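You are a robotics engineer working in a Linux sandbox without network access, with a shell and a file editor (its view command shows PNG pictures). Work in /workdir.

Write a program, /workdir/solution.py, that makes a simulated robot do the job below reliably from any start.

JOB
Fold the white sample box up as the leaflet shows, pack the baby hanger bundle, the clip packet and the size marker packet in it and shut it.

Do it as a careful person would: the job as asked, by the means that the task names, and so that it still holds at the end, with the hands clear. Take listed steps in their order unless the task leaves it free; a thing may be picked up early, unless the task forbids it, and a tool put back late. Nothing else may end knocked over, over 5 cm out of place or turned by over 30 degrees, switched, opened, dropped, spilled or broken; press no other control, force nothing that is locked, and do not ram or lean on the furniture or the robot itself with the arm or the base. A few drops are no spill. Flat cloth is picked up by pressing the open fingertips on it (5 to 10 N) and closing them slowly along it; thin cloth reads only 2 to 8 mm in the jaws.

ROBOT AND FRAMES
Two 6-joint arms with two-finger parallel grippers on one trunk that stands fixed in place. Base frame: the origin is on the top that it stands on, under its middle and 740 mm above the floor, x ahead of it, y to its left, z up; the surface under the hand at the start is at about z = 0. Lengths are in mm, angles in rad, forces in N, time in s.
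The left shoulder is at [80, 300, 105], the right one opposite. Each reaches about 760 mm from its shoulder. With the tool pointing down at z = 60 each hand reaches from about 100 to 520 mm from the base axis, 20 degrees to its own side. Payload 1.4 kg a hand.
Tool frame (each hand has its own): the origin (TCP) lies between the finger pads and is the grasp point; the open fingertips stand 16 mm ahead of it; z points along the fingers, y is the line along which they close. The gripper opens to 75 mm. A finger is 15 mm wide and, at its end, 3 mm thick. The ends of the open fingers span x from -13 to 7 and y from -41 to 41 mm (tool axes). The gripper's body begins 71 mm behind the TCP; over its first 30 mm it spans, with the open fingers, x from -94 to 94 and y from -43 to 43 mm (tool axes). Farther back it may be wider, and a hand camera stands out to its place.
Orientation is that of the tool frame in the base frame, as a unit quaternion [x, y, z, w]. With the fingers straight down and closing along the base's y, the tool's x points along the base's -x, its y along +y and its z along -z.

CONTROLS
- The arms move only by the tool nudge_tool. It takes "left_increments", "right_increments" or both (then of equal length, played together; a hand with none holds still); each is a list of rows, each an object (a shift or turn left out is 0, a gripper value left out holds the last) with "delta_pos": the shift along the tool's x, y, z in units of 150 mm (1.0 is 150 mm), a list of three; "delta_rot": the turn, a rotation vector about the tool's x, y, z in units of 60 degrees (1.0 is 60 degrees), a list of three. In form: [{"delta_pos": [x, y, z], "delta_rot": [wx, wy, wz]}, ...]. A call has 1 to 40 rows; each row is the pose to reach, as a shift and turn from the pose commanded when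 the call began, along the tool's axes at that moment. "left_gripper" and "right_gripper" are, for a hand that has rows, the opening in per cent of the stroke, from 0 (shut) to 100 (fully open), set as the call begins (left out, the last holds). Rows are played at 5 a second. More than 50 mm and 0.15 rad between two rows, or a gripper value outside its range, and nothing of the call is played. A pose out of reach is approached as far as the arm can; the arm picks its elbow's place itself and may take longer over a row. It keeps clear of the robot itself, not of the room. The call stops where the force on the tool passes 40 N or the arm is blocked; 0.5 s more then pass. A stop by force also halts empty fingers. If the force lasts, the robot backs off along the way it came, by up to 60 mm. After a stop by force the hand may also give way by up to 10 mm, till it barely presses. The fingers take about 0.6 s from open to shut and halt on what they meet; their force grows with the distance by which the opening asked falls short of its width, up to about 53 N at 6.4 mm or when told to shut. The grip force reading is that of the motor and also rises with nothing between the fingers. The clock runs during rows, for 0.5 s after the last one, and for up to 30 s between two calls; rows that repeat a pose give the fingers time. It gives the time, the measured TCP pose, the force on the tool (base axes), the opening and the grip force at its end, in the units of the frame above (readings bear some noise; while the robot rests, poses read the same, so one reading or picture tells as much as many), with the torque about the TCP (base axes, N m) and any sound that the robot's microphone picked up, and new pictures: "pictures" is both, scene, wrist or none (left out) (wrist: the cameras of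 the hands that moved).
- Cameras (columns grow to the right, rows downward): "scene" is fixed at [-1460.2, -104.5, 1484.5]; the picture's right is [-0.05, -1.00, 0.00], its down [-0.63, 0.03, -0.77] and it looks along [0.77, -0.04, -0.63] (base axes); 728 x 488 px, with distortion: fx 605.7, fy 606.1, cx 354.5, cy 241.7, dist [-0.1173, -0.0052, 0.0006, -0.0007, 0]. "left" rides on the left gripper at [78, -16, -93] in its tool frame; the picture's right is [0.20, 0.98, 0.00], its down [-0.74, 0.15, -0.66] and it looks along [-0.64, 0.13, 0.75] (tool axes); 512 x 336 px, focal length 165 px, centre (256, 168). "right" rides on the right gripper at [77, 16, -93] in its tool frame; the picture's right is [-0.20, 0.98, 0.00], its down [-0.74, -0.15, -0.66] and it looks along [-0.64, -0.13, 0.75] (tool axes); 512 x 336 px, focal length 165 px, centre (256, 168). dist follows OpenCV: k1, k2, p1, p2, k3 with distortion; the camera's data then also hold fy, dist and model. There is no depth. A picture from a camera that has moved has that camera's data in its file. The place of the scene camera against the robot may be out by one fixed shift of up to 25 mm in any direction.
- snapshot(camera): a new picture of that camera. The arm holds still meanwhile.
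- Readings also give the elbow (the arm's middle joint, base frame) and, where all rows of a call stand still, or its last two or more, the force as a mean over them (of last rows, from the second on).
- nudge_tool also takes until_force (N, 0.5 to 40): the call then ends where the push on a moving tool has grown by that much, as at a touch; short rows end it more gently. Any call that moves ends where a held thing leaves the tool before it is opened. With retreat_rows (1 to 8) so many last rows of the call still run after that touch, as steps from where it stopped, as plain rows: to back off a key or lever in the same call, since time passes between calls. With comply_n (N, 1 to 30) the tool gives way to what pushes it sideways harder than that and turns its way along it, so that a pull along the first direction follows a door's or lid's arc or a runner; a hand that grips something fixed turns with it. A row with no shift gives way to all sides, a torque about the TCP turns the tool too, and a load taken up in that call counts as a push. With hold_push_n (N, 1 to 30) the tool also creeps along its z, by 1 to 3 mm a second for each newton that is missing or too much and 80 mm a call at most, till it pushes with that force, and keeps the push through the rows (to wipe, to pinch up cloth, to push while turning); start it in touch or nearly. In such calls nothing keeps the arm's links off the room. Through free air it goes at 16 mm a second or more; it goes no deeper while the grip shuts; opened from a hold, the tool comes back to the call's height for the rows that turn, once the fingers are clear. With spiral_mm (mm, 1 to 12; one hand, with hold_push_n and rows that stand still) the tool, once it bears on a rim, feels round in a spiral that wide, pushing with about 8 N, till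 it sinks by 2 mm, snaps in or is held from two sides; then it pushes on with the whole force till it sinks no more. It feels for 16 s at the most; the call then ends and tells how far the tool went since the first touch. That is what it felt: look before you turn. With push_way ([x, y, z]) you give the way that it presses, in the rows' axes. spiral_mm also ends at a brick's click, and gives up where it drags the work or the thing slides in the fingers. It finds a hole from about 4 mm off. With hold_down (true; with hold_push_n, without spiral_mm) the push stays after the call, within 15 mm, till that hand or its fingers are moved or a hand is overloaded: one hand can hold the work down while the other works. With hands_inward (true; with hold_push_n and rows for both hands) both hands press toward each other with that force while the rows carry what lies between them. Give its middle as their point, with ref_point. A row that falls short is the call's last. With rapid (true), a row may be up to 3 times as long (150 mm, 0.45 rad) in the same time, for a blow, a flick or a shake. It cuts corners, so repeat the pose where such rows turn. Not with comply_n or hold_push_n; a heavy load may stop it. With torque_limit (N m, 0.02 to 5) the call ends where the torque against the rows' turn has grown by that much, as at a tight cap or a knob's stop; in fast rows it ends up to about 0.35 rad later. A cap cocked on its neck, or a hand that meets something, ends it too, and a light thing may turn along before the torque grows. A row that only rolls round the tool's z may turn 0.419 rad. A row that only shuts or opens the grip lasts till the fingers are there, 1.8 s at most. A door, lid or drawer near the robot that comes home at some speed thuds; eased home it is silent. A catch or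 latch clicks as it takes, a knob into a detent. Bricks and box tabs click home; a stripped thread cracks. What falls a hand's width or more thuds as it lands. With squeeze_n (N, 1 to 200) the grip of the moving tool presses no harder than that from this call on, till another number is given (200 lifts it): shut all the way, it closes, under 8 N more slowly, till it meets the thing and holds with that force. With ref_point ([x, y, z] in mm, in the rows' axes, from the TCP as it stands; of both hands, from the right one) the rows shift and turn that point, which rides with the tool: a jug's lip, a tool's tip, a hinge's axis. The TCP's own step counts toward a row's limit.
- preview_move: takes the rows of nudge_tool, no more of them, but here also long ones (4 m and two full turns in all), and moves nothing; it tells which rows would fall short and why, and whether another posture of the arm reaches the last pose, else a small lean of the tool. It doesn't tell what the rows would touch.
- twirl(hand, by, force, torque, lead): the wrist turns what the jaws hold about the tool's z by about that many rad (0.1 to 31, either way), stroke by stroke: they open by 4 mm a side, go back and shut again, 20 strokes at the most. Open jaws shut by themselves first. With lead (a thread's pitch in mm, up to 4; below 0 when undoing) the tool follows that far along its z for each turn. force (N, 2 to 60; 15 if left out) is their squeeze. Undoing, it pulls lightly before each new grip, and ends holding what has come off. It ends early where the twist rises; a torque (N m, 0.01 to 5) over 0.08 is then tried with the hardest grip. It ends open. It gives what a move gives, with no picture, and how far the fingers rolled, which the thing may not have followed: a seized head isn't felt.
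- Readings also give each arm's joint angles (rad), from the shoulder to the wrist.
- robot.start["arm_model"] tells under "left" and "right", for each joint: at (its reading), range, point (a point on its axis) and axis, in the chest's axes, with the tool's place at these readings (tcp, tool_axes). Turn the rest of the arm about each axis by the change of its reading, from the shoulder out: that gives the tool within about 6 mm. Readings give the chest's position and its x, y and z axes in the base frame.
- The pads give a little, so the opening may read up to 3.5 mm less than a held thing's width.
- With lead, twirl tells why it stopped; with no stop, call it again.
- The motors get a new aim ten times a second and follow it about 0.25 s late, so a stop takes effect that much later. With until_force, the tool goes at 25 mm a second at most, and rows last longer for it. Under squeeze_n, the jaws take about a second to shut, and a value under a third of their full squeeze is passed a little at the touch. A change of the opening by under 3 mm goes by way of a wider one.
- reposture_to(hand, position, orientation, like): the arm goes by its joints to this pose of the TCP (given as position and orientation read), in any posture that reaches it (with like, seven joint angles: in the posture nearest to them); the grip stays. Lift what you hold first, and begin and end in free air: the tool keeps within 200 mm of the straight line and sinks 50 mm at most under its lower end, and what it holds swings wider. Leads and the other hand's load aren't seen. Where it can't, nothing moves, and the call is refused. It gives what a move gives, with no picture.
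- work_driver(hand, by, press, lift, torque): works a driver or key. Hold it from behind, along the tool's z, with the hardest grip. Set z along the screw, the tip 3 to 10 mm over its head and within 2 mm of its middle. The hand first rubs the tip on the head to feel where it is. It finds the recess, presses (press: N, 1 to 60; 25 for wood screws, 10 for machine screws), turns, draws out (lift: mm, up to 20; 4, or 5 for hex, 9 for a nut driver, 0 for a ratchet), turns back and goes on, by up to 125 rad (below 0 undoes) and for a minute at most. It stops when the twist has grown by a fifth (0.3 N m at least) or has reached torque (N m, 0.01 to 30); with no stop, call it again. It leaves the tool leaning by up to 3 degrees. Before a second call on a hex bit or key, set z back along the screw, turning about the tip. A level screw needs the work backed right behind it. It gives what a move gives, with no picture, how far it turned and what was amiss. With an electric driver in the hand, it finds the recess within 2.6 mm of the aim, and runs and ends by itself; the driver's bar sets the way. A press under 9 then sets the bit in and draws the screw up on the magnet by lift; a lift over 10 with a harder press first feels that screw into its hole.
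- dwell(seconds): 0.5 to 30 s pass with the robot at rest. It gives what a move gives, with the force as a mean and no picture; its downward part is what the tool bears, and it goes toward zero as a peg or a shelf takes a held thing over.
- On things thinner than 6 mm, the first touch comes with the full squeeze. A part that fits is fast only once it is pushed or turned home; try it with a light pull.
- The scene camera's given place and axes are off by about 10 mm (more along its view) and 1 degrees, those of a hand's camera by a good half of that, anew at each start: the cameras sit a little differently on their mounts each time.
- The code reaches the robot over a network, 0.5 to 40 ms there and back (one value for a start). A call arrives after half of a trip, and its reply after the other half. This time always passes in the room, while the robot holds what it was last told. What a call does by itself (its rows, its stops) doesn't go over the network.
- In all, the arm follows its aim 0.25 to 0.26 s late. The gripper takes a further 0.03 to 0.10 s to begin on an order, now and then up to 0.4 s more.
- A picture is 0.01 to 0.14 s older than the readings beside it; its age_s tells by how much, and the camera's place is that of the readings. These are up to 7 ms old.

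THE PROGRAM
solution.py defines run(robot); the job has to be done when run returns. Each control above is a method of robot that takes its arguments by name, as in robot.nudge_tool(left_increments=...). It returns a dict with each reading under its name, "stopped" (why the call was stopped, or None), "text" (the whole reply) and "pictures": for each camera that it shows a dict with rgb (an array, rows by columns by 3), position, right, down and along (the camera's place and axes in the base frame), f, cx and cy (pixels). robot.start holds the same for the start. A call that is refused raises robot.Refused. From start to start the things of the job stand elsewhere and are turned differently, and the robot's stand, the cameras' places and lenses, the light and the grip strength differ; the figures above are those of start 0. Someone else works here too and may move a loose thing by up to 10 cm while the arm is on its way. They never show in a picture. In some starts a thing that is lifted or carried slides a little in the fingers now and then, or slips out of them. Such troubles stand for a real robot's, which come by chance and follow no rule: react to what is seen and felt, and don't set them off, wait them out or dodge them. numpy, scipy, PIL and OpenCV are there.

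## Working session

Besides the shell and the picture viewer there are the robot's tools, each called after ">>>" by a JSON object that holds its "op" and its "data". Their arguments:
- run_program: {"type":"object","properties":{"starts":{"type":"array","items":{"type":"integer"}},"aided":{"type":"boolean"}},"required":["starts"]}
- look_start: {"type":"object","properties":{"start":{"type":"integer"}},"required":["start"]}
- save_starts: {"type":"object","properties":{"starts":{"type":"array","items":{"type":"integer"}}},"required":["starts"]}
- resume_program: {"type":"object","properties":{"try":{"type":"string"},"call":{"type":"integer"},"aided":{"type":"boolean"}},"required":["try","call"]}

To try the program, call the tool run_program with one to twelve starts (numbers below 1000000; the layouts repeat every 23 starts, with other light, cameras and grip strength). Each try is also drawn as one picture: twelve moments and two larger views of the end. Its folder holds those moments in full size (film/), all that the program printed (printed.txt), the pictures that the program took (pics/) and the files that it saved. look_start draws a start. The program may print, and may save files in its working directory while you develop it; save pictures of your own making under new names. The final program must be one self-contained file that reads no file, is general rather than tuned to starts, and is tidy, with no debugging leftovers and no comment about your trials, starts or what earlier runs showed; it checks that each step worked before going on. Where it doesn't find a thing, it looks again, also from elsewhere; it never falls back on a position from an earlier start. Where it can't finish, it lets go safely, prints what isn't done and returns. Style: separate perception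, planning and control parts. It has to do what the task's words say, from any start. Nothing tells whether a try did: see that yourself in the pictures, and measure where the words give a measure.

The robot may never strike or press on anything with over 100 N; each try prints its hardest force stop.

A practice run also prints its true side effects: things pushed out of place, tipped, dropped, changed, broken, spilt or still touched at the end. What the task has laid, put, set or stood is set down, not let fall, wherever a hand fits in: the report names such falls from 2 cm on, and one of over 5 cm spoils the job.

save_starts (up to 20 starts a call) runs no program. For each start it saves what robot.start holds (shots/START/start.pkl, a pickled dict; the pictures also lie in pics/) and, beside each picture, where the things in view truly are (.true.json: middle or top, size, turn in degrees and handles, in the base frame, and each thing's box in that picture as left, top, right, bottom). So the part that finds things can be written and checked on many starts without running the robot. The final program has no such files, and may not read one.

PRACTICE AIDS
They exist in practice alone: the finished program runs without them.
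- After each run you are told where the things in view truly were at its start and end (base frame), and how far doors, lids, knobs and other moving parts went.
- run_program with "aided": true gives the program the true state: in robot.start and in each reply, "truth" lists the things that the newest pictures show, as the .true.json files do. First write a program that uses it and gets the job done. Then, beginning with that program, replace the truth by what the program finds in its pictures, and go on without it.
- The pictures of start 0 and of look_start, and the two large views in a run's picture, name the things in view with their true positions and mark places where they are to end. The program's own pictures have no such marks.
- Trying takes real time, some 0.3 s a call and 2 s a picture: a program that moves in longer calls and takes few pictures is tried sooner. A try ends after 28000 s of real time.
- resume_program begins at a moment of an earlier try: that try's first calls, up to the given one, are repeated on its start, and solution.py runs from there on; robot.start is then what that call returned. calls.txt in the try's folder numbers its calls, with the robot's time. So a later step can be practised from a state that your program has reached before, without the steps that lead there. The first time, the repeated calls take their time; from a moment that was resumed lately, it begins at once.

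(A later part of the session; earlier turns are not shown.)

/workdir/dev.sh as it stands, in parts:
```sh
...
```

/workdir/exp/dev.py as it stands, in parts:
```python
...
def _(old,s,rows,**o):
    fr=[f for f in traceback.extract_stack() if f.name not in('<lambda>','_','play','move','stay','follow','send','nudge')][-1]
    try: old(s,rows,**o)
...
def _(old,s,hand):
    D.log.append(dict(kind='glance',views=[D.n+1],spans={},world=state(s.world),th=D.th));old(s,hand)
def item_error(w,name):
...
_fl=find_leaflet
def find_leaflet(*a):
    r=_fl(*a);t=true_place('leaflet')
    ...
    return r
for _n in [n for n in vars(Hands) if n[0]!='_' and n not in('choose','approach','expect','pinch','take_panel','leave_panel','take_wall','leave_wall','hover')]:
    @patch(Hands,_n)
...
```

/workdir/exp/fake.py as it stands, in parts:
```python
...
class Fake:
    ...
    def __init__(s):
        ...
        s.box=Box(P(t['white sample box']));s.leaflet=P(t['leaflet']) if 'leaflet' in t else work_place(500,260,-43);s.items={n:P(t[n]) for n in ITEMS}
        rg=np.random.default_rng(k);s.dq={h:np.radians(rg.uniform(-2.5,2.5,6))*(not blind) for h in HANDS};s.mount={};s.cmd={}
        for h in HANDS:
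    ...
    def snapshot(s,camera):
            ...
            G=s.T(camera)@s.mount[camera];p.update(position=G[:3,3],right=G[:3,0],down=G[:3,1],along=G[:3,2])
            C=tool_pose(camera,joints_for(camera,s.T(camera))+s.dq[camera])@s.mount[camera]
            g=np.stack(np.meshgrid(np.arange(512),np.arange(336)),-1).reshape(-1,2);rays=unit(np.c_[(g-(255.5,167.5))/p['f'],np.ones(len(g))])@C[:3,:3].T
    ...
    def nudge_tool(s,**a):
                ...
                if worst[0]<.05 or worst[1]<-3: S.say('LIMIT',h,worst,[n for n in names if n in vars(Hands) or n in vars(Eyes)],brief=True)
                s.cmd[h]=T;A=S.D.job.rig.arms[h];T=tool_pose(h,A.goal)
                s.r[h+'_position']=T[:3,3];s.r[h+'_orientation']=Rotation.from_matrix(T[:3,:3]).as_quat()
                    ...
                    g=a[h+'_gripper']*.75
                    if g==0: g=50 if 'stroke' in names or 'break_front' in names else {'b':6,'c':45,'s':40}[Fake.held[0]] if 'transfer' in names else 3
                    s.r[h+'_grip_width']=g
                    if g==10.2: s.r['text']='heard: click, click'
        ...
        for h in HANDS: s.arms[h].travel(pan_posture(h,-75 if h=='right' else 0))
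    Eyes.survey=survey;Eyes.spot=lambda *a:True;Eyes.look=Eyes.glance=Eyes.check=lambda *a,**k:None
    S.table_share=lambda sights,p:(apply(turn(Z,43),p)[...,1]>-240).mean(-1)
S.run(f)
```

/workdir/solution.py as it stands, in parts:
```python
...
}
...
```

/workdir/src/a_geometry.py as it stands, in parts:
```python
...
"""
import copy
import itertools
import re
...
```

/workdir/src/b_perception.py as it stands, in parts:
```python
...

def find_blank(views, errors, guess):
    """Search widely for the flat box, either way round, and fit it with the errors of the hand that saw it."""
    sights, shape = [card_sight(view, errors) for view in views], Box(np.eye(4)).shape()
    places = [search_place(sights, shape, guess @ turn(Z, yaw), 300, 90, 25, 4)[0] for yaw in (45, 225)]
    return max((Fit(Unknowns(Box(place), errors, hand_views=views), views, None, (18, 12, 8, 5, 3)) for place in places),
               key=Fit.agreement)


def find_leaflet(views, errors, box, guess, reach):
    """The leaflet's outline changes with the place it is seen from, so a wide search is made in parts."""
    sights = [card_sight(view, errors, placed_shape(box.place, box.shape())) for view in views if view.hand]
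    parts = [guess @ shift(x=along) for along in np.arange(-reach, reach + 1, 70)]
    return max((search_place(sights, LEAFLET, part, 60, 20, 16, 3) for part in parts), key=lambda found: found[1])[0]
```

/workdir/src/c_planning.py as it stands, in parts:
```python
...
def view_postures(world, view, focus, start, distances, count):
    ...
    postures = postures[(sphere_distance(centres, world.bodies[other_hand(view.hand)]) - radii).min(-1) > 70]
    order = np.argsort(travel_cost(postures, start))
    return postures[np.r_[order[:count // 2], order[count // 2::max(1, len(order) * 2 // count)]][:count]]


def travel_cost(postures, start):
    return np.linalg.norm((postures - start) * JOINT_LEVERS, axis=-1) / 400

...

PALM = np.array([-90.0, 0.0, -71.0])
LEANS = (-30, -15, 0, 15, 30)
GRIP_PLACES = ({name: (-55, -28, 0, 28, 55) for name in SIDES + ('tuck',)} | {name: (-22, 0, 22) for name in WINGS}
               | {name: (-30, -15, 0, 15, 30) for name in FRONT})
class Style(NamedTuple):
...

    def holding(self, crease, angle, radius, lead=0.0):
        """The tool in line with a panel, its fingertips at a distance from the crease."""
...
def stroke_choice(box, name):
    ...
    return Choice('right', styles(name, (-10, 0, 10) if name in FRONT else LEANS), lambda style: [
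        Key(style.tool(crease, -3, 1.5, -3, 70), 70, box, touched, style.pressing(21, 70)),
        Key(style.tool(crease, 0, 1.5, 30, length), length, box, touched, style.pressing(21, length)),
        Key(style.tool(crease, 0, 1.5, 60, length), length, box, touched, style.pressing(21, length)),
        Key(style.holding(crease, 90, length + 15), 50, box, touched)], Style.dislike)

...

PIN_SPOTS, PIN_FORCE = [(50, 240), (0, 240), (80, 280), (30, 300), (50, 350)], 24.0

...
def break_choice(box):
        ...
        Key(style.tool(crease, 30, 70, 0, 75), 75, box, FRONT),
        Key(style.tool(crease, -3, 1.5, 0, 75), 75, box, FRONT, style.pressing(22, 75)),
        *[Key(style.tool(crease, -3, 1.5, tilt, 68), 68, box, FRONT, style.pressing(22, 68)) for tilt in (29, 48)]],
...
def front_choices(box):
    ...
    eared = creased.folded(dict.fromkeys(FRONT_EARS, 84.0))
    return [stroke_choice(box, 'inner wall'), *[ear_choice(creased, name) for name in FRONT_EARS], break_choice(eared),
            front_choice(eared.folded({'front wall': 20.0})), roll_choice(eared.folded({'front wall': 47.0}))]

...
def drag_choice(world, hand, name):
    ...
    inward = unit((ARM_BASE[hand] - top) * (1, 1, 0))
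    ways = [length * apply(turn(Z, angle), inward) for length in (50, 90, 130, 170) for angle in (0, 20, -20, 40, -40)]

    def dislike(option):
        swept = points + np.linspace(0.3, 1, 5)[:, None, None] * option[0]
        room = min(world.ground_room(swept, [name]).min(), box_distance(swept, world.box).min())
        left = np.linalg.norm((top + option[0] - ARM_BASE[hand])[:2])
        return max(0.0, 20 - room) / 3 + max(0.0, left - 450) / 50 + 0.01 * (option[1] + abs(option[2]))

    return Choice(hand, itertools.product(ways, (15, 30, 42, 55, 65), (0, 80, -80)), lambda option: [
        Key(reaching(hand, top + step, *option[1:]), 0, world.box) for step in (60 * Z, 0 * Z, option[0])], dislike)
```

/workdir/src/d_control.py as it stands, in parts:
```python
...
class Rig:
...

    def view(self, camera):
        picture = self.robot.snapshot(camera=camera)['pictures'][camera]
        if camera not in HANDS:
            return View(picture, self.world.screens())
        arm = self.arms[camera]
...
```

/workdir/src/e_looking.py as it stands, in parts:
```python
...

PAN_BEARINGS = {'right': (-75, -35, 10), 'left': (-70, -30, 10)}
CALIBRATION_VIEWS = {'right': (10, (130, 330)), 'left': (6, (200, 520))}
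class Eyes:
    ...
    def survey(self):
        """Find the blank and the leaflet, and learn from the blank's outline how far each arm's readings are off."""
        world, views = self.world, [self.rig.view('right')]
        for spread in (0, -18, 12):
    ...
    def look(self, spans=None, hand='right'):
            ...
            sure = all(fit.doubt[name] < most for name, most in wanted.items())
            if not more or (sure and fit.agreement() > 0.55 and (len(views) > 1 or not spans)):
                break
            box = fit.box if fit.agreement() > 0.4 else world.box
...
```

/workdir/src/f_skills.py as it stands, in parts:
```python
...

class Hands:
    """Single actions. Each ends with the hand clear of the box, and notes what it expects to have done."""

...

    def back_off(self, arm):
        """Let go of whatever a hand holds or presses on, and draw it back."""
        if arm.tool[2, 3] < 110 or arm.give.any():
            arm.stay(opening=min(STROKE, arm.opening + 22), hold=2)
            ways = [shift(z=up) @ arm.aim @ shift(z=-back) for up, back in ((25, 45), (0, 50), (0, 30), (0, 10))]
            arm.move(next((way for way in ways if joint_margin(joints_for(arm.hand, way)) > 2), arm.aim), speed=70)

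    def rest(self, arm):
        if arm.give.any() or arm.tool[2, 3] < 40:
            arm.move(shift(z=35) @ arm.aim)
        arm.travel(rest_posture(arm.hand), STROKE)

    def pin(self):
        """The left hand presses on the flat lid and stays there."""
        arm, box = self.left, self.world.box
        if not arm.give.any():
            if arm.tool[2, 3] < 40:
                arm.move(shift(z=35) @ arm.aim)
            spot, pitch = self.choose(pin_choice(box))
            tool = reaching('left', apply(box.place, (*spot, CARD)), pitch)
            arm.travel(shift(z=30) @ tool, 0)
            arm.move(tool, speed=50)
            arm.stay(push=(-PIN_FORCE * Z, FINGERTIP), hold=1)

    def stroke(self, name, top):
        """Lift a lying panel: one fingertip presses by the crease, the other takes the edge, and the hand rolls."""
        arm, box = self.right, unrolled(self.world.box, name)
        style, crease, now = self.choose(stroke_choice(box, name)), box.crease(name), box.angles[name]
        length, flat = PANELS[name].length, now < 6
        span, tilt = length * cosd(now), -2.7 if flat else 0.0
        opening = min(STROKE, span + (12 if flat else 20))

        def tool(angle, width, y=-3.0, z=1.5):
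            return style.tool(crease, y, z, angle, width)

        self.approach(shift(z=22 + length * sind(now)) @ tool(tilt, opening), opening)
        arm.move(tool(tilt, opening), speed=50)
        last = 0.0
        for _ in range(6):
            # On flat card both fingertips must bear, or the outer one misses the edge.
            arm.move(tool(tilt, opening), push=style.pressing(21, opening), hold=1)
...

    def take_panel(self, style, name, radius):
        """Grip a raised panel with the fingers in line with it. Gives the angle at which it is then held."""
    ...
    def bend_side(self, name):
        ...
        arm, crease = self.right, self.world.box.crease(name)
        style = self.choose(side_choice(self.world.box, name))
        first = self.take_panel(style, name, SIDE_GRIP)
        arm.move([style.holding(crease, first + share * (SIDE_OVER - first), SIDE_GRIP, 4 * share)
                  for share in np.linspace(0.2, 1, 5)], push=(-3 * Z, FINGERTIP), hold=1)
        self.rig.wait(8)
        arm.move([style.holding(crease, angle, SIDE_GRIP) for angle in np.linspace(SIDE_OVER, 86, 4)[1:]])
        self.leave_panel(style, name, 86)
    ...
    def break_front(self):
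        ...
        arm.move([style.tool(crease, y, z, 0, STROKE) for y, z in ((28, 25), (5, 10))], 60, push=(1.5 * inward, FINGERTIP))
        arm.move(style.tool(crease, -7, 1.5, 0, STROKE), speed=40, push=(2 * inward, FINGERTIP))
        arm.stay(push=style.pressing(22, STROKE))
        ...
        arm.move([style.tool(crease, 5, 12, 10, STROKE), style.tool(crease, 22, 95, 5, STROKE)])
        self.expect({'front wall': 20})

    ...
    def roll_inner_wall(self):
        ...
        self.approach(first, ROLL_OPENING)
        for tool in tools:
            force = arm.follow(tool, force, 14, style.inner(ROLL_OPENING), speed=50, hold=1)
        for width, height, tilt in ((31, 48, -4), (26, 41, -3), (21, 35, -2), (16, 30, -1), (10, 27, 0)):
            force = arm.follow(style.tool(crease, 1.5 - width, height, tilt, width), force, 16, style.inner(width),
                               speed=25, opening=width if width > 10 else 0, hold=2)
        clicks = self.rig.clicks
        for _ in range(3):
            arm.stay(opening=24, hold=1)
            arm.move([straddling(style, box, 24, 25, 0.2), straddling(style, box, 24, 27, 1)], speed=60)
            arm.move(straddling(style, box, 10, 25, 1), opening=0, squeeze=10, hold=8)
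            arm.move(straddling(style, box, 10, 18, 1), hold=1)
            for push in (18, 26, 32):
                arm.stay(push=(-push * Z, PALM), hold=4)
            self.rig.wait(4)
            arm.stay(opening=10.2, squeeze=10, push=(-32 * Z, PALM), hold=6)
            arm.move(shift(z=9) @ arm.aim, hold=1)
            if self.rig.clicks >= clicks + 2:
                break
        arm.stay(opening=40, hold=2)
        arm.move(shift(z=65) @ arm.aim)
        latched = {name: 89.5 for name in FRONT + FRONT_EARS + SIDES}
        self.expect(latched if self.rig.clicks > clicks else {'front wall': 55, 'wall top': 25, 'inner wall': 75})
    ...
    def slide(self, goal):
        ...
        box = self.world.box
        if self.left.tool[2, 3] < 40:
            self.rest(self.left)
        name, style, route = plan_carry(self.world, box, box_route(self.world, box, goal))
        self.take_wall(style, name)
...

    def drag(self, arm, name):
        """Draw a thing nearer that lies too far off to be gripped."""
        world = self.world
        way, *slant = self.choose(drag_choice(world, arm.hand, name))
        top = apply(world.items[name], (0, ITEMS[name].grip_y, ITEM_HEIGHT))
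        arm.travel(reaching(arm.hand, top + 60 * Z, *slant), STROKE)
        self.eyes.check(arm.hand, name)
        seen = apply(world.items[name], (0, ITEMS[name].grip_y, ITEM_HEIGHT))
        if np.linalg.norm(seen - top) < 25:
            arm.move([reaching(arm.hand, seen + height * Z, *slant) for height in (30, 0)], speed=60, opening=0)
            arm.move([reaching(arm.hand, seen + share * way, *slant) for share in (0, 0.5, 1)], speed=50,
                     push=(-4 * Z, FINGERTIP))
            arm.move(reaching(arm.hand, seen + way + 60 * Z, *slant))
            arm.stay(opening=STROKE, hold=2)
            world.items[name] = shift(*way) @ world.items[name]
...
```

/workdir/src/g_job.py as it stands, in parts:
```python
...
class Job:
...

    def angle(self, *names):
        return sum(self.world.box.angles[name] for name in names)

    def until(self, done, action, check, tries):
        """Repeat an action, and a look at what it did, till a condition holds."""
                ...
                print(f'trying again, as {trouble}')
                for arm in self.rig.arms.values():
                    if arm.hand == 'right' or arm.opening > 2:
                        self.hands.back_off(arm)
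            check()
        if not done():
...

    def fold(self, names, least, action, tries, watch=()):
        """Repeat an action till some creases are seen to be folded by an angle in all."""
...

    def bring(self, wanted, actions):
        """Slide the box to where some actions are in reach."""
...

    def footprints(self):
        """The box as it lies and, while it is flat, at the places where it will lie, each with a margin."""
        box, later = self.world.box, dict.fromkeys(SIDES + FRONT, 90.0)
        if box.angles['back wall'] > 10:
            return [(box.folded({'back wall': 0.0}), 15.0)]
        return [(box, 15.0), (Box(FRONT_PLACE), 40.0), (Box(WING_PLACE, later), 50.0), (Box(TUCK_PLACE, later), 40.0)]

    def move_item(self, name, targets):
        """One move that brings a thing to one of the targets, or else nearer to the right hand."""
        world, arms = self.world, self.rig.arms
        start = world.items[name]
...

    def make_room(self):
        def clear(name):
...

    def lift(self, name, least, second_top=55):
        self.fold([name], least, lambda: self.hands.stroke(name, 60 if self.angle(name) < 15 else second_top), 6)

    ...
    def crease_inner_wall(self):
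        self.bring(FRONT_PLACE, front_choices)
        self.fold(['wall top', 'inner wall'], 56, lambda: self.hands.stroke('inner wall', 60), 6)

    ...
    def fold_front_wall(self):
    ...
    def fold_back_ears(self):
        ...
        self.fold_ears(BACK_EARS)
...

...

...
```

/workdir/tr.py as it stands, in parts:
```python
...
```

View /workdir/v/o.png

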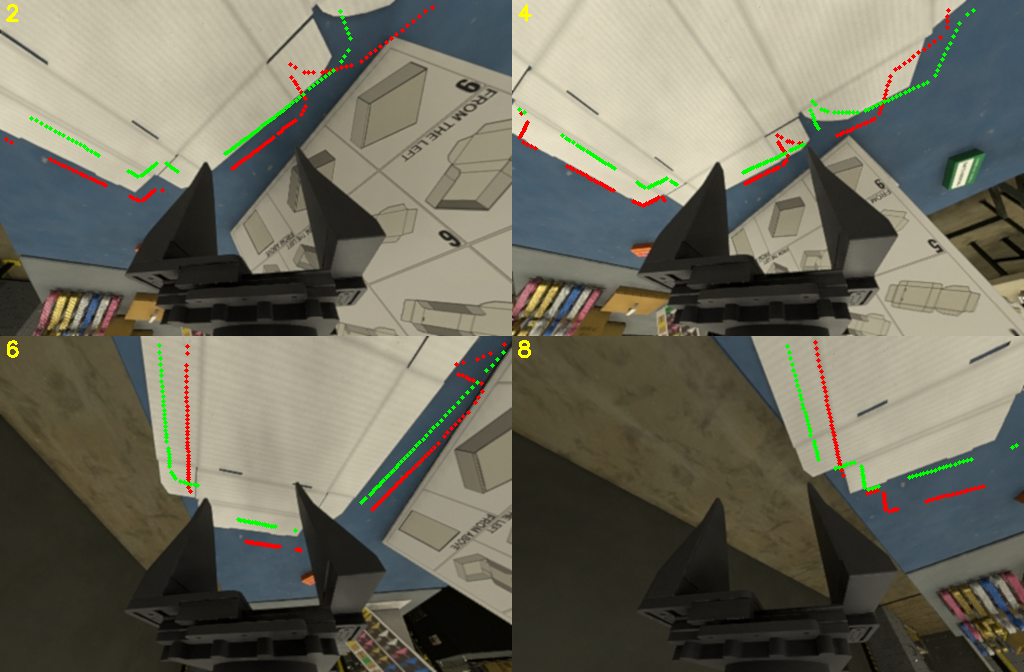

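```bash
cd /workdir; export OPENBLAS_NUM_THREADS=1
python3 - <<'EOF'
p='/workdir/src/b_perception.py';s=open(p).read()
a=s.index("    places = [search_place(sights, shape, guess @ turn(Z, yaw), 300");b=s.index("def find_leaflet")
s=s[:a]+'''    places = [search_place(sights, shape, guess @ turn(Z, yaw), 280, 90, 30, 12)[0] for yaw in (45, 225)]
    fits = [Fit(Unknowns(Box(place @ shift(y=along)), errors, hand_views=views), views, None, (20, 14, 9, 5))
            for place in places for along in (-80, -40, 0, 40, 80)]
    best = max(fits, key=Fit.agreement)
    return Fit(Unknowns(best.box, best.errors, hand_views=views), views, None, (12, 8, 5, 3))


'''+s[b:]
open(p,'w').write(s)
p='/workdir/src/e_looking.py';s=open(p).read()
s=s.replace("'right': (-75, -35, 10)","'right': (-75, -35, 5, 45)")
s=s.replace("world, views = self.world, [self.rig.view('right')]","world, views = self.world, []")
s=s.replace("""            if not more or (sure and fit.agreement() > 0.55 and (len(views) > 1 or not spans)):
""","""            surprise = max([abs(fit.box.angles[name] - world.box.angles[name]) for name in spans], default=-1)
            if not more or (sure and fit.agreement() > 0.55 and len(views) > (surprise >= 0) + (surprise > 20)):
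""")
open(p,'w').write(s)
p='/workdir/src/d_control.py';s=open(p).read()
s=s.replace("""    def view(self, camera):
        picture""","""    def view(self, camera):
        \"\"\"A picture, taken once the soft arm has come to rest.\"\"\"
        self.wait(0.5)
        picture""")
open(p,'w').write(s)
p='/workdir/exp/dev.py';s=open(p).read()
s=s.replace("views=[D.n+1]","views=[D.n+2]")
open(p,'w').write(s)
p='/workdir/exp/fake.py';s=open(p).read()
s=s.replace("s.dq={h:np.radians(rg.uniform(-2.5,2.5,6))*(not blind) for h in HANDS}","s.err={h:USUAL_ERRORS+rg.uniform(-1.8,1.8,18)*ERROR_SPREAD*(not blind) for h in HANDS}")
s=s.replace("C=tool_pose(camera,joints_for(camera,s.T(camera))+s.dq[camera])@s.mount[camera]","q=joints_for(camera,s.T(camera));E=s.err[camera];C=base_error(camera,E)@tool_pose(camera,q+joint_errors(camera,q,E))@s.mount[camera]@small_motion(E[6:12])")
s=s.replace("T=tool_pose(h,A.goal)","T=tool_pose(h,A.goal-joint_errors(h,A.goal,A.errors))")
s=s.replace("S.run(f)","if 'survey' in sys.argv:\n    w=World();e=Eyes(Rig(f,w)) if 0 else None\nS.run(f)")
open(p,'w').write(s)
EOF
cat > exp/s1.py <<'EOF'
def experiment(job):
    w=job.world;t=time.process_time();vs=job.eyes.pan('right');t=time.process_time();f=find_blank(vs,w.errors,work_place(480,-80,0));say('blank %.2f'%f.agreement(),box_error(f.box)[0],'%.1f'%(time.process_time()-t),brief=True)
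EOF
./dev.sh "last=3" exp/s1.py; seq 0 22 | xargs -P2 -I{} sh -c 'python3 exp/fake.py {} 2>&1 | head -1 | sed "s/^/{}: /"'
cat v/h.py v/ev.py - > v/t.py <<'EOF'
for k in (2,8,12): calib('/workdir/runs/057_start%d'%k)
EOF
python3 - < v/t.py
```

```text
0: 13 blank 0.09 err(-5.5 -18.3 31.0)  5.0
1: 13 blank 0.99 err(-1.5 5.5 1.8)  5.6
2: 13 blank 0.99 err(-7.8 7.2 -0.5)  5.6
3: 13 blank 0.99 err(-9.4 9.0 -1.5)  5.4
4: 13 blank 0.99 err(1.4 4.2 -0.7)  5.7
5: 13 blank 0.99 err(-5.8 1.6 -2.2)  5.6
6: 13 blank 0.98 err(13.5 -1.6 -2.3)  5.0
7: 13 blank 0.99 err(-9.1 -9.9 -1.8)  6.6
8: 13 blank 0.99 err(7.8 6.2 -0.2)  5.6
9: 13 blank 0.99 err(0.8 13.9 0.9)  6.4
10: 13 blank 0.99 err(4.4 8.5 1.0)  6.0
11: 13 blank 0.99 err(-13.6 3.0 -1.9)  5.5
12: 13 blank 0.99 err(11.6 -1.3 -0.0)  5.5
13: 13 blank 0.99 err(-8.4 -0.0 -1.6)  4.6
14: 13 blank 0.98 err(-21.8 -14.2 -2.7)  4.3
15: 13 blank 0.08 err(25.6 -46.4 -32.2)  4.4
16: 13 blank 0.99 err(6.4 11.8 0.7)  4.4
17: 13 blank 0.99 err(8.8 -7.3 2.0)  4.4
18: 13 blank 0.99 err(-2.1 9.0 -0.9)  4.2
19: 13 blank 0.99 err(-13.8 4.2 -1.7)  4.2
20: 13 blank 0.99 err(-2.7 -0.4 0.6)  4.2
21: 13 blank 0.99 err(-6.4 -6.4 -1.7)  4.4
22: 13 blank 0.99 err(-6.8 1.4 0.8)  4.3
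blank 0.98 err(-0.1 -2.9 0.3)  4.982932742
right 14 0.98 [  0.    0.2   0.1  -0.8  -1.    2.    0.6  -0.4  -0.1  -3.7  -4.1 -12.3   0.   -0.7   0.   -0.    0.    0.7] err(-0.7 -3.8 0.0)  6.0254516659999995
left 11 0.93 [-0.4  0.4 -0.1 -3.5  0.4  0.5 -0.4 -0.3 -0.1  0.8  4.7 -0.5  0.2 -0.5 -0.  -7.2  2.6 -0.1] err(-0.7 -3.9 0.0)  6.786183885
blank 0.99 err(0.8 9.0 0.8)  5.170839655999999
right 20 0.97 [ 0.   0.1  0.3  0.9  3.7  0.3  0.5 -0.5  0.4  6.1 -3.8 -7.  -0.1 -0.7  0.  -0.   0.  -0.7] err(1.1 8.6 0.9)  6.838414593999999
left 11 0.97 [ 1.8  0.5  0.2  2.9 -1.8 -3.9 -0.   0.1 -0.2 -1.5 -0.7 -1.7  0.5 -0.8  0.  -5.9  9.1 -1.9] err(1.1 8.5 0.8)  7.753760046999999
blank 0.99 err(4.4 -5.4 -0.5)  4.956301112
right 14 0.98 [-0.  -0.2 -0.2 -1.3 -0.7  3.2 -0.1  0.1 -0.2  2.3  1.2  7.3 -0.  -0.2 -0.  -0.  -0.  -0.2] err(4.9 -5.7 -0.2)  5.851816324
left 11 0.96 [ 0.2  0.4  0.3  0.7 -0.7 -0.3  0.7  0.1 -0.5  2.3 -0.7 11.9  0.  -0.6  0.  14.   2.1 -1.6] err(4.8 -5.7 -0.2)  6.597119051999998
```

```bash
cd /workdir; export OPENBLAS_NUM_THREADS=1
python3 - <<'EOF'
p='/workdir/src/b_perception.py';s=open(p).read()
a=s.index("def find_blank");b=s.index("def find_leaflet")
s=s[:a]+'''def find_blank(views, errors, guess):
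    """Search widely for the flat box, in all turns, and fit it with the errors of the hand that saw it."""
    sights, shape, fits = [card_sight(view, errors) for view in views], Box(np.eye(4)).shape(), []
    found = [search_place(sights, shape, guess @ turn(Z, yaw), 280, 12, 30, 12) for yaw in range(0, 360, 30)]
    for place, _ in sorted(found, key=lambda each: -each[1])[:6]:
        fits += [Fit(Unknowns(Box(place @ shift(y=along)), errors, hand_views=views), views, None, (20, 14, 9, 5))
                 for along in (-60, 0, 60)]
        best = max(fits, key=Fit.agreement)
        if best.agreement() > 0.8:
            break
    return Fit(Unknowns(best.box, best.errors, hand_views=views), views, None, (12, 8, 5, 3))


'''+s[b:]
open(p,'w').write(s)
EOF
./dev.sh "last=3" exp/s1.py; seq 0 22 | xargs -P2 -I{} sh -c 'python3 exp/fake.py {} 2>&1 | head -1 | sed "s/^/{}: /"' | cut -d' ' -f1,4,9 | tr '\n' ';'
cat v/h.py v/ev.py - > v/t.py <<'EOF'
for k in (2,8,12): calib('/workdir/runs/057_start%d'%k)
EOF
python3 - < v/t.py | grep blank
```

```text
1: 0.99 6.8;0: 0.99 7.2;2: 0.99 6.8;3: 0.99 6.7;5: 0.99 6.7;4: 0.99 7.4;7: 0.99 6.6;6: 0.98 7.6;8: 0.99 7.0;9: 0.99 7.1;10: 0.99 7.7;11: 0.99 7.5;12: 0.99 8.2;13: 0.99 8.0;14: 0.98 8.7;15: 0.99 9.9;16: 0.99 8.2;17: 0.99 8.2;18: 0.99 7.6;19: 0.99 7.3;20: 0.99 7.0;21: 0.99 7.1;22: 0.99 7.0;blank 0.98 err(-0.1 -2.8 0.3)  6.625039603
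blank 0.99 err(0.7 8.9 0.8)  6.850323917000001
blank 0.99 err(4.4 -5.5 -0.5)  6.881639160000002
```

```bash
cd /workdir; sed -n 28,50p runs/057_start8/full.txt | cut -c1-150; echo; grep -n "spot\|check\|> \|choice" runs/057_start2/full.txt | head -24 | cut -c1-150; python3 - <<'EOF'
import sys;sys.path.insert(0,'/workdir');sys.path.insert(0,'/workdir/v')
import os;os.chdir('/workdir/v')
from solution import *
import solution as S
from tr import truth
for k in range(23):
    t=truth(k);P=lambda n:flat_pose(*t[n]['centre'][:2],t[n]['yaw'])
    m=P('size marker packet');d=(m[:3,3]-ARM_BASE['right'])[:2];b=np.degrees(np.arctan2(d[1],d[0]))
    pts=apply(m,outline_points(ITEMS['size marker packet'].shape))
    S._print(k,'box',UV(P('white sample box')),'marker',UV(m),'d %.0f off %.0f'%(np.linalg.norm(d),wrap(2*(yaw_of(m)-b))/2),'front %.0f'%box_distance(pts,Box(FRONT_PLACE)).min(),'wing %.0f'%box_distance(pts,Box(WING_PLACE,dict.fromkeys(SIDES+FRONT,90))).min(),'clip',UV(P('clip packet')),'hanger',UV(P('baby hanger bundle')))
EOF
```

```text
48  before left err(1.6 11.7 0.6) 
49   l:travel:1605 tip[-14 198 185] e[-1 1 3]1d F[3 3 0] g75.0 
51   l:travel:1605 tip[-39 202 107] e[0 1 -10]1d F[-3 -5 -1] g75.0 
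53   l:travel:1605 tip[59 149 81] e[5 -1 4]1d F[-2 11 -2] g75.0 
55   l:travel:1605 tip[46 104 110] e[-2 -3 -7]0d F[0 -3 -1] g75.0 
57   l:travel:1605 tip[51 83 90] e[1 -3 7]1d F[0 12 -2] g75.0 
59   l:travel:1605 tip[41 92 62] e[0 2 -17]2d F[0 -12 0] g75.0 
61   l:travel:1605 tip[166 262 220] e[0 -2 -4]1d F[1 -6 3] g75.0 
63   l:travel:1605 tip[42 309 167] e[0 1 -5]1d F[-1 -4 2] g75.0 
64  calibrated [-0.7 -1.5  1.4  0.3  3.8  1.   0.4  0.2 -0.1  3.3 -4.2 -6.8] [ 1.6  0.4  1.9  3.  -1.4 -2.9 -0.4 -0.  -0.4  0.4  2.6 -3.4] err(-1.4 8.
65   l:travel:1605 tip[365 633 124] e[0 0 0]0d F[-5 1 -3] g75.0 
65  leaflet (537 255 -43) (553 249 -44)
65    spot baby hanger bundle True (8 312 -35) err(-8.9 -3.6 0.4)
65    spot clip packet True (225 393 24) err(20.0 -18.2 1.3)
65    spot size marker packet True (887 16 90) err(11.5 -5.2 -1.0)
65 == 1 make room for the box t172
65  > rest left
66   l:travel:1605 tip[366 633 125] e[1 -1 1]0d F[-3 1 -2] g75.0 
66  > drag right size marker packet
66    choice 2.6 (array([-118. ,  122.4,    0. ]), 55, 80)
67   r:travel:1605 tip[233 -355 81] e[1 3 4]0d F[-6 7 0] g75.3 
68    check size marker packet (918 9 171) err(-15.4 -22.3 79.8)
68  > rest left

34:53    spot baby hanger bundle True (131 208 11) err(6.0 -2.4 0.5)
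35:53    spot clip packet True (130 404 57) err(0.8 11.9 -0.9)
36:53    spot size marker packet True (801 41 90) err(6.7 3.0 2.0)
38:53  > rest left
40:54  > drag right size marker packet
41:54    choice 2.0 (array([-43.1,  79. ,   0. ]), 42, 0)
43:56    check size marker packet (809 41 87) err(11.9 8.8 -1.1)
48:61    check size marker packet (747 59 94) err(9.6 7.9 1.8)
49:61  > rest left
51:62  > drag right size marker packet
52:62    choice 5.1 (array([-124. ,   39.2,    0. ]), 30, 0)
54:64    check size marker packet (743 54 91) err(10.5 1.9 -0.9)
59:69    spot size marker packet True (756 62 -75) err(9.2 7.2 13.0)
60:69    check size marker packet (756 62 -75) err(9.2 7.2 13.0)
61:69  > rest left
63:70  > drag right size marker packet
64:70    choice 3.9 (array([-26.8,  42.2,   0. ]), 30, 0)
66:72    check size marker packet (754 63 -88) err(7.5 6.1 0.1)
71:77    check size marker packet (725 74 -86) err(7.0 7.2 1.8)
72:77  > rest left
74:78  > drag right size marker packet
75:78    choice 5.1 (array([-86.9,  23.5,   0. ]), 30, 0)
77:80    check size marker packet (723 68 -88) err(9.6 1.8 -0.3)
82:85    spot size marker packet True (718 67 -90) err(8.7 5.9 -1.6)
0 box (478 -157 54) marker (761 -80 -163) d 522 off 49 front 18 wing -1 clip (319 404 -92) hanger (39 176 105)
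1 box (448 -91 43) marker (848 -56 -58) d 612 off -27 front 99 wing 17 clip (35 464 121) hanger (-9 196 -178)
2 box (486 -68 74) marker (795 44 -92) d 590 off -71 front 57 wing -1 clip (118 403 -122) hanger (125 204 11)
3 box (550 -23 46) marker (838 -103 106) d 595 off -38 front 88 wing 4 clip (178 427 -69) hanger (153 273 16)
4 box (513 -108 65) marker (704 130 -46) d 550 off -37 front 37 wing 78 clip (259 449 27) hanger (52 333 139)
5 box (559 -133 41) marker (795 56 -106) d 595 off -86 front 71 wing -1 clip (256 406 -154) hanger (66 337 -120)
6 box (422 -85 -144) marker (759 145 5) d 604 off 16 front 90 wing 75 clip (115 338 -73) hanger (109 150 66)
7 box (523 -98 57) marker (824 -100 42) d 580 off 77 front 91 wing 5 clip (209 437 -97) hanger (38 176 -14)
8 box (473 -87 28) marker (892 4 91) d 669 off -62 front 143 wing 20 clip (250 404 -157) hanger (16 317 -35)
9 box (401 9 37) marker (667 194 -112) d 560 off 69 front 73 wing 128 clip (110 424 -100) hanger (-26 196 -147)
10 box (476 -140 31) marker (850 -166 96) d 602 off -42 front 101 wing -1 clip (414 412 -81) hanger (69 283 177)
11 box (481 -60 40) marker (864 -37 117) d 632 off -33 front 115 wing 33 clip (102 446 74) hanger (63 224 -9)
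12 box (449 -12 53) marker (767 -35 -139) d 538 off 69 front 34 wing -1 clip (13 441 -21) hanger (84 218 49)
13 box (481 -83 64) marker (769 72 32) d 578 off 49 front 37 wing 1 clip (26 356 -54) hanger (62 170 67)
14 box (525 -120 25) marker (815 -31 110) d 586 off -42 front 66 wing -0 clip (113 104 -155) hanger (54 261 -60)
15 box (431 -96 30) marker (744 -135 115) d 497 off -27 front 6 wing 2 clip (185 441 -116) hanger (59 218 -97)
16 box (482 -114 55) marker (847 -106 32) d 603 off 68 front 109 wing 23 clip (211 450 -64) hanger (111 247 54)
17 box (468 -128 56) marker (771 20 41) d 559 off 63 front 38 wing -1 clip (201 357 -124) hanger (176 179 47)
18 box (446 -6 74) marker (696 155 149) d 558 off -25 front 50 wing 102 clip (127 444 -93) hanger (83 217 174)
19 box (528 -62 54) marker (830 -69 -87) d 591 off -55 front 81 wing -1 clip (94 449 -84) hanger (-40 175 -141)
20 box (468 -82 41) marker (912 13 -82) d 691 off -55 front 162 wing 32 clip (215 318 -149) hanger (12 191 -159)
21 box (433 -24 43) marker (711 -19 155) d 489 off -1 front 6 wing 5 clip (24 416 57) hanger (-25 188 38)
22 box (495 -63 65) marker (764 -160 173) d 516 off 34 front 15 wing -1 clip (-93 388 -28) hanger (87 315 139)
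```

```bash
cd /workdir; python3 - <<'EOF'
p='/workdir/src/f_skills.py';s=open(p).read()
def rep(a,b,new):
    global s
    i=s.index(a);j=s.index(b,i);s=s[:i]+new+s[j:]
rep("    def back_off(self","    def take_panel(",'''    def back_off(self, arm):
        """Let go of whatever a hand holds or presses on, and draw it back."""
        if arm.pushing:
            arm.stay()
        if arm.tool[2, 3] < 110:
            arm.stay(opening=min(STROKE, arm.opening + 22), hold=2)
            ways = [shift(z=up) @ arm.aim @ shift(z=-back) for up, back in ((25, 45), (0, 50), (0, 30), (0, 10))]
            arm.move(next((way for way in ways if joint_margin(joints_for(arm.hand, way)) > 2), arm.aim), speed=70)

    def lift_off(self, arm):
        if arm.pushing:
            arm.stay()
        if arm.tool[2, 3] < 40:
            arm.move(shift(z=35) @ arm.aim)

    def rest(self, arm):
        if travel_cost(rest_posture(arm.hand), arm.goal) > 0.05:
            self.lift_off(arm)
            arm.travel(rest_posture(arm.hand), STROKE)

    def pin(self):
        """The left hand presses on the flat lid and stays there."""
        arm, box = self.left, self.world.box
        if not arm.pushing:
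            spot, pitch = self.choose(pin_choice(box))
            tool = reaching('left', apply(box.place, (*spot, CARD)), pitch)
            if gap(tool, arm.tool)[0] > 20:
                self.lift_off(arm)
                arm.travel(shift(z=30) @ tool, 0)
                arm.move(tool, speed=50, push=(-TOUCH * Z, FINGERTIP))
            arm.stay(push=(-PIN_FORCE * Z, FINGERTIP), hold=1)

    def persist(self, action, *arguments, **options):
        """Go on with a move of the right hand that ends only because card slides along its fingers."""
        for _ in range(3):
            try:
                return action(*arguments, **options)
            except Slipped:
                self.pin()
        return action(*arguments, **options)

    def lift_edge(self, style, crease, length):
        """The first, short stroke on flat card, whose edge the outer fingertip barely overlaps. Tells if it held."""
        arm, tilt, last, opening = self.right, -2.7, 0.0, min(STROKE, length + 12)
        arm.move(style.stroking(crease, tilt, opening), speed=50, push=style.pressing(TOUCH, opening), opening=opening)
        for _ in range(6):
            # Both fingertips must bear, or the outer one misses the edge.
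            arm.move(style.stroking(crease, tilt, opening), push=style.pressing(PRESS, opening), hold=1)
            force, moment = crease[:3, :3].T @ arm.force, 1000 * crease[:3, :3].T @ arm.moment
            balance = (moment[0] - FINGERTIP[2] * force[1]) / max(force[2], 5.0) / (opening / 2 + 1.5)
            if -0.7 < balance < 0.55 or last * balance < 0:
                break
            tilt, last = tilt + 0.7 * np.sign(balance), balance
        push = style.pressing(PRESS, length)
        arm.move(style.stroking(crease, tilt, length + 2), opening=length - 16, squeeze=17, push=push, hold=5)
        arm.move([style.stroking(crease, angle, length + 2) for angle in (2, 8, 25)], spin=25, push=push, hold=6)
        held = arm.opening > length - 12
        arm.stay(push=style.pressing(TOUCH, length))
        arm.move(style.stroking(crease, 25, STROKE), opening=STROKE, push=style.pressing(2, STROKE), hold=1)
        return held

    def stroke(self, name, top):
        """Lift a lying panel: one fingertip presses by the crease, the other takes the edge, and the hand rolls."""
        arm, box = self.right, unrolled(self.world.box, name)
        style, crease, now = self.choose(stroke_choice(box, name)), box.crease(name), box.angles[name]
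        length, tilt = PANELS[name].length, 0
        span = length * cosd(now)
        opening = min(STROKE, span + 20)
        self.approach(shift(z=22 + length * sind(now)) @ style.stroking(crease, 0, opening), opening)
        if now < 6:
            any(self.lift_edge(style, crease, length) for _ in range(2))
        arm.move(style.stroking(crease, 0, opening), speed=50, push=style.pressing(TOUCH, opening), opening=opening)
        push = style.pressing(PRESS, span)
        arm.stay(push=push)
        arm.move(style.stroking(crease, 0, span + (2 if now < 15 else -8)), opening=0, squeeze=17, push=push, hold=4)
        if now < 15:
            tilt = 20
            arm.move([style.stroking(crease, angle, span + 2) for angle in (8, tilt)], spin=25, push=push)
        while tilt < top and arm.opening > 12:
            tilt = min(top, tilt + 20)
            arm.move(style.stroking(crease, tilt, arm.opening + 2, -1), spin=25, push=push)
        if arm.opening > 12:
            self.rig.wait(2)
            arm.stay(push=style.pressing(TOUCH, span))
        else:
            tilt = -12
            arm.move(style.stroking(crease, tilt, 3), push=(-TOUCH * Z, FINGERTIP))
        opening = min(STROKE, arm.opening + 24)
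        arm.move(style.tool(crease, -3, 5, tilt, opening), opening=opening, hold=1)
        arm.move([style.tool(crease, -5, 25, 0.7 * tilt, opening), style.tool(crease, -8, length + 20, 0, opening)])
        self.world.box = box.folded({name: 32 if now < 15 else max(now + 5, 55)})

''')
s=s.replace('''        style = self.choose(side_choice(self.world.box, name))
        first = self.take_panel(style, name, SIDE_GRIP)
        arm.move([style.holding(crease, first + share * (SIDE_OVER - first), SIDE_GRIP, 4 * share)''','''        style = self.choose(side_choice(self.world.box, name))
        first = self.take_panel(style, name, SIDE_GRIP)
        over = SIDE_OVER + (6 if first > 76 else 0)
        arm.move([style.holding(crease, first + share * (over - first), SIDE_GRIP, 4 * share)''')
s=s.replace("np.linspace(SIDE_OVER, 86, 4)","np.linspace(over, 86, 4)")
rep("        arm.move(style.tool(crease, -7, 1.5, 0, STROKE), speed=40","        self.expect({'front wall': 20})",'''        arm.move(style.tool(crease, -7, 1.5, 0, STROKE), speed=40, push=(2 * inward - 2 * Z, FINGERTIP))
        push = style.pressing(PRESS + 1, 63)
        arm.stay(push=push)
        arm.move(style.stroking(crease, 0, 63), opening=0, squeeze=16, push=push, hold=6)
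        for tilt, hold in ((19, 0), (31, 0), (42, 12)):
            if arm.opening > 48:
                arm.move(style.stroking(crease, tilt, arm.opening + 2), spin=25, push=push, hold=hold)
        if arm.opening > 48:
            arm.move(style.stroking(crease, 20, arm.opening + 2), push=style.pressing(8, 63))
        arm.stay(push=style.pressing(2, 63))
        arm.move(style.tool(crease, -3, 4, 18, STROKE), opening=STROKE, hold=2)
        arm.move([style.tool(crease, 5, 12, 10, STROKE), style.tool(crease, 22, 95, 5, STROKE)])
''')
rep("        for tool in tools:\n            force = arm.follow","        latched =",'''        for tool in tools:
            force = self.persist(arm.follow, tool, force, 14, style.inner(ROLL_OPENING), speed=50, hold=1)
        for width, height, tilt in ((31, 48, -4), (26, 41, -3), (21, 35, -2), (16, 30, -1), (10, 27, 0)):
            force = self.persist(arm.follow, style.tool(crease, 1.5 - width, height, tilt, width), force, 16,
                                 style.inner(width), speed=25, opening=width if width > 10 else 0, hold=2)
        clicks = self.rig.clicks
        for _ in range(3 if apply(arm.tool, FINGERTIP)[2] < 42 and arm.opening < 24 else 0):
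            arm.stay(opening=24, hold=1)
            arm.move([straddling(style, box, 24, 25, 0.2), straddling(style, box, 24, 27, 1)], speed=60)
            self.persist(arm.move, straddling(style, box, 10, 25, 1), opening=0, squeeze=10, hold=8)
            self.persist(arm.move, straddling(style, box, 10, 18, 1), hold=1)
            for push, hold in ((18, 3), (26, 3), (32, 18)):
                self.persist(arm.stay, push=(-push * Z, PALM), hold=hold)
            self.persist(arm.stay, opening=10.2, squeeze=10, push=(-32 * Z, PALM), hold=6)
            self.persist(arm.move, shift(z=9) @ arm.aim, hold=1)
            if self.rig.clicks >= clicks + 2:
                break
        arm.stay(opening=40, hold=2)
        arm.move(shift(z=65) @ arm.aim)
''')
s=s.replace("        if self.left.tool[2, 3] < 40:\n            self.rest(self.left)\n","        self.rest(self.left)\n")
s=s[:s.index("    def drag(self")]+'''    def drag(self, arm, name):
        """Draw a thing nearer that lies too far off to be gripped."""
        world = self.world
        self.eyes.inspect(arm.hand, name)
        way, *slant = self.choose(drag_choice(world, arm.hand, name))
        top = apply(world.items[name], (0, ITEMS[name].grip_y, ITEM_HEIGHT))
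        arm.travel(reaching(arm.hand, top + 45 * Z, *slant), 0)
        arm.move(reaching(arm.hand, top, *slant), speed=50, push=(-2 * Z, FINGERTIP))
        arm.move([reaching(arm.hand, top + share * way, *slant) for share in (0.5, 1)], speed=60,
                 push=(1.5 * unit(way) - 4 * Z, FINGERTIP))
        arm.move(reaching(arm.hand, top + way + 55 * Z, *slant))
        world.items[name] = shift(*way) @ world.items[name]
        self.eyes.inspect(arm.hand, name)
'''
s=s.replace('''class Hands:
''','''TOUCH = 4.0


class Hands:
''',1)
open(p,'w').write(s)

p='/workdir/src/c_planning.py';s=open(p).read()
s=s.replace('''    def holding(self, crease''','''    def stroking(self, crease, tilt, opening, y=-3.0):
        """The tool with its inner fingertip on the card beside a crease."""
        return self.tool(crease, y, CARD / 2, tilt, opening)

    def holding(self, crease''')
s=s.replace("PALM = np.array([-90.0, 0.0, -71.0])\n","PALM = np.array([-90.0, 0.0, -71.0])\nPRESS = 20.0\n")
rep("        Key(style.tool(crease, -3, 1.5, -3, 70), 70","        Key(style.holding(crease, 90, length + 15)",'''        Key(style.stroking(crease, -3, 70), 70, box, touched, style.pressing(PRESS, 70)),
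        *[Key(style.stroking(crease, tilt, length, 0), length, box, touched, style.pressing(PRESS, length)) for tilt in (30, 60)],
''')
rep("        Key(style.tool(crease, -3, 1.5, 0, 75), 75","        Style.dislike)",'''        *[Key(style.stroking(crease, tilt, width), width, box, FRONT, style.pressing(PRESS + 1, width))
          for tilt, width in ((0, 75), (25, 68), (42, 68))]],
''')
s=s.replace('''    return [stroke_choice(box, 'inner wall'), *[ear_choice(creased, name) for name in FRONT_EARS], break_choice(eared),
            front_choice''','''    return [stroke_choice(box, 'inner wall'), *ears_choices(creased, FRONT_EARS), break_choice(eared),
            front_choice''')
s=s.replace('''PIN_SPOTS, PIN_FORCE''','''def ears_choices(box, names):
    """An ear may take two grips, so both where it starts and where it is half folded must be in reach."""
    return [ear_choice(each, name) for name in names for each in (box, box.folded({name: 40.0}))]


PIN_SPOTS, PIN_FORCE''',1)
rep("    def dislike(option):\n        swept","    return Choice(hand, itertools.product(ways",'''    def dislike(option):
        swept = points + np.linspace(0.3, 1, 5)[:, None, None] * option[0]
        room = min(world.ground_room(swept, [name]).min(), box_distance(swept, world.box).min())
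        left = np.linalg.norm((top + option[0] - ARM_BASE[hand])[:2])
        return 1000 * (room < 10) + max(0.0, 50 - room) / 15 + max(0.0, left - 470) / 25 + 0.01 * (option[1] + abs(option[2]))

''')
s=s.replace("for length in (50, 90, 130, 170) for angle","for length in (40, 80, 120, 160, 200) for angle")
s=s.replace("for step in (60 * Z, 0 * Z, option[0])]","for step in (45 * Z, 0 * Z, option[0])]")
s=s.replace('''def travel_cost(''','''def steep_view(world, view, focus, start):
    """The posture from which a hand's camera tells best where a point on the table lies."""
    postures = view_postures(world, view, focus, start, (150, 450), 80)
    offsets = (tool_pose(view.hand, postures) @ view.mount)[:, :3, 3] - focus
    return postures[np.argmin((offsets ** 2).sum(1) / offsets[:, 2] / 200 + 0.5 * travel_cost(postures, start))]


def travel_cost(''')
s=s.replace("    order = np.argsort(travel_cost(postures, start))\n","    if not len(postures):\n        raise Failure(f'the {view.hand} hand cannot look there')\n    order = np.argsort(travel_cost(postures, start))\n")
open(p,'w').write(s)

p='/workdir/src/e_looking.py';s=open(p).read()
s+='''
    def inspect(self, hand, name):
        """Measure a thing's place from as near and as steep as a hand's camera gets."""
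        arm, camera = self.arms[hand], next(view for view in self.surveyed if view.hand == hand)
        arm.travel(steep_view(self.world, camera, self.world.items[name][:3, 3], arm.joints), STROKE)
        self.check(hand, name)
'''
open(p,'w').write(s)

p='/workdir/src/g_job.py';s=open(p).read()
s=s.replace('''                for arm in self.rig.arms.values():
                    if arm.hand == 'right' or arm.opening > 2:
                        self.hands.back_off(arm)
''','''                self.hands.let_go()
''')
rep("    def fold(self, names","    def bring(",'''    def fold(self, name, least, action, tries, watch=()):
        """Repeat an action till a crease is seen to be folded by an angle."""
        spans = dict.fromkeys(watch, 20) | {name: 60}
        self.until(lambda: self.angle(name) >= least, action, lambda: self.eyes.look(spans), tries)

''')
rep("    def angle(self","    def until(",'''    def angle(self, name):
        return unrolled(self.world.box, name).angles[name]

''')
rep("    def footprints(","    def move_item(",'''    def footprints(self):
        """The box as it lies and at the places where it will lie next, each with a margin."""
        box, later = self.world.box, dict.fromkeys(SIDES + FRONT, 90.0)
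        if box.angles['back wall'] > 10:
            return [(box.folded({'back wall': 0.0}), 15.0)]
        if box.angles['front wall'] < 45:
            return [(box, 15.0), (Box(FRONT_PLACE), 35.0)]
        return [(box, 15.0), (Box(WING_PLACE, later), 50.0), (Box(TUCK_PLACE, later), 40.0)]

''')
rep("    def make_room(","    def lift(",'''    def make_room(self, fetch=False):
        """Park the things that lie in the box's way; with fetch also those that the box would cut off."""
        def clear(name):
            points = self.world.item_points(name)
            beyond_box = apply(inverse(self.world.box.place), points)[:, 1].max() < -100
            return not (fetch and beyond_box) and all(box_distance(points, box).min() > margin - 10
                                                      for box, margin in self.footprints())

        for name in ITEMS:
            self.until(lambda: clear(name), lambda: self.move_item(name, []), lambda: None, 6)
        self.hands.rest(self.hands.left)

''')
s=s.replace("self.fold([name],","self.fold(name,").replace("self.fold(['front wall'],","self.fold('front wall',").replace("self.fold(['back wall'],","self.fold('back wall',")
s=s.replace("self.fold(['wall top', 'inner wall'], 56, lambda: self.hands.stroke('inner wall', 60), 6)","self.fold('inner wall', 54, lambda: self.hands.stroke('inner wall', 60), 6)")
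s=s.replace("self.fold(name, 82, lambda: self.hands.bend_side","self.fold(name, 84, lambda: self.hands.bend_side")
s=s.replace("self.fold(name, 78, lambda: self.pinned","self.fold(name, 79, lambda: self.pinned")
s=s.replace("[ear_choice(box, name) for name in BACK_EARS] + [pin_choice(box)]","ears_choices(box, BACK_EARS) + [pin_choice(box)]")
s=s.replace("    def fold_wings(self):\n","    def fold_wings(self):\n        self.make_room(fetch=True)\n")
open(p,'w').write(s)

p='/workdir/src/f_skills.py';s=open(p).read()
s=s.replace('''    def lift_off(self, arm):''','''    def let_go(self):
        """After a trouble: draw the hands back as far as they will go. A fingertip on the flat lid may stay."""
        for arm in (self.right, self.left):
            if arm is self.right or arm.opening > 2 or arm.tool[2, 3] > 30:
                with contextlib.suppress(Failure):
                    self.back_off(arm)

    def lift_off(self, arm):''')
open(p,'w').write(s)
p='/workdir/src/a_geometry.py';s=open(p).read()
s=s.replace("import copy\n","import contextlib\nimport copy\n");open(p,'w').write(s)
p='/workdir/exp/dev.py';s=open(p).read()
s=s.replace("'leave_wall','hover')","'leave_wall','hover','persist','lift_off','let_go','lift_edge')").replace("'send','nudge')","'send','nudge','persist')");open(p,'w').write(s)
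p='/workdir/exp/fake.py';s=open(p).read()
s=s.replace("Eyes.look=Eyes.glance=Eyes.check=","Eyes.look=Eyes.glance=Eyes.check=Eyes.inspect=").replace("g=50 if 'stroke'","g=52 if 'stroke'").replace("                    s.r[h+'_grip_width']=g","                    if 'lift_edge' in names and g<50: g=54\n                    s.r[h+'_grip_width']=g");open(p,'w').write(s)
EOF
./dev.sh "last=11"; ./all.sh 2 8 12 20
```

```text
2: 385 sim 721 real 45 cpu 45 mem 136| high: bend_ear right back:6.4; transfer right clip:8.9; 
8: 359 LIMIT right [11.4 -4.6] ['tip']|402 sim 750 real 47 cpu 47 mem 136| high: transfer right clip:9.8; 
12: 360 LIMIT right [11.4 -4.6] ['tip']|403 sim 751 real 53 cpu 52 mem 140| high: 
20: 359 LIMIT right [11.4 -4.6] ['tip']|391 sim 729 real 53 cpu 52 mem 136| high: bend_ear right back:6.4; drag right size:4.3; transfer right baby:7.4; transfer right clip:7.1; 
```

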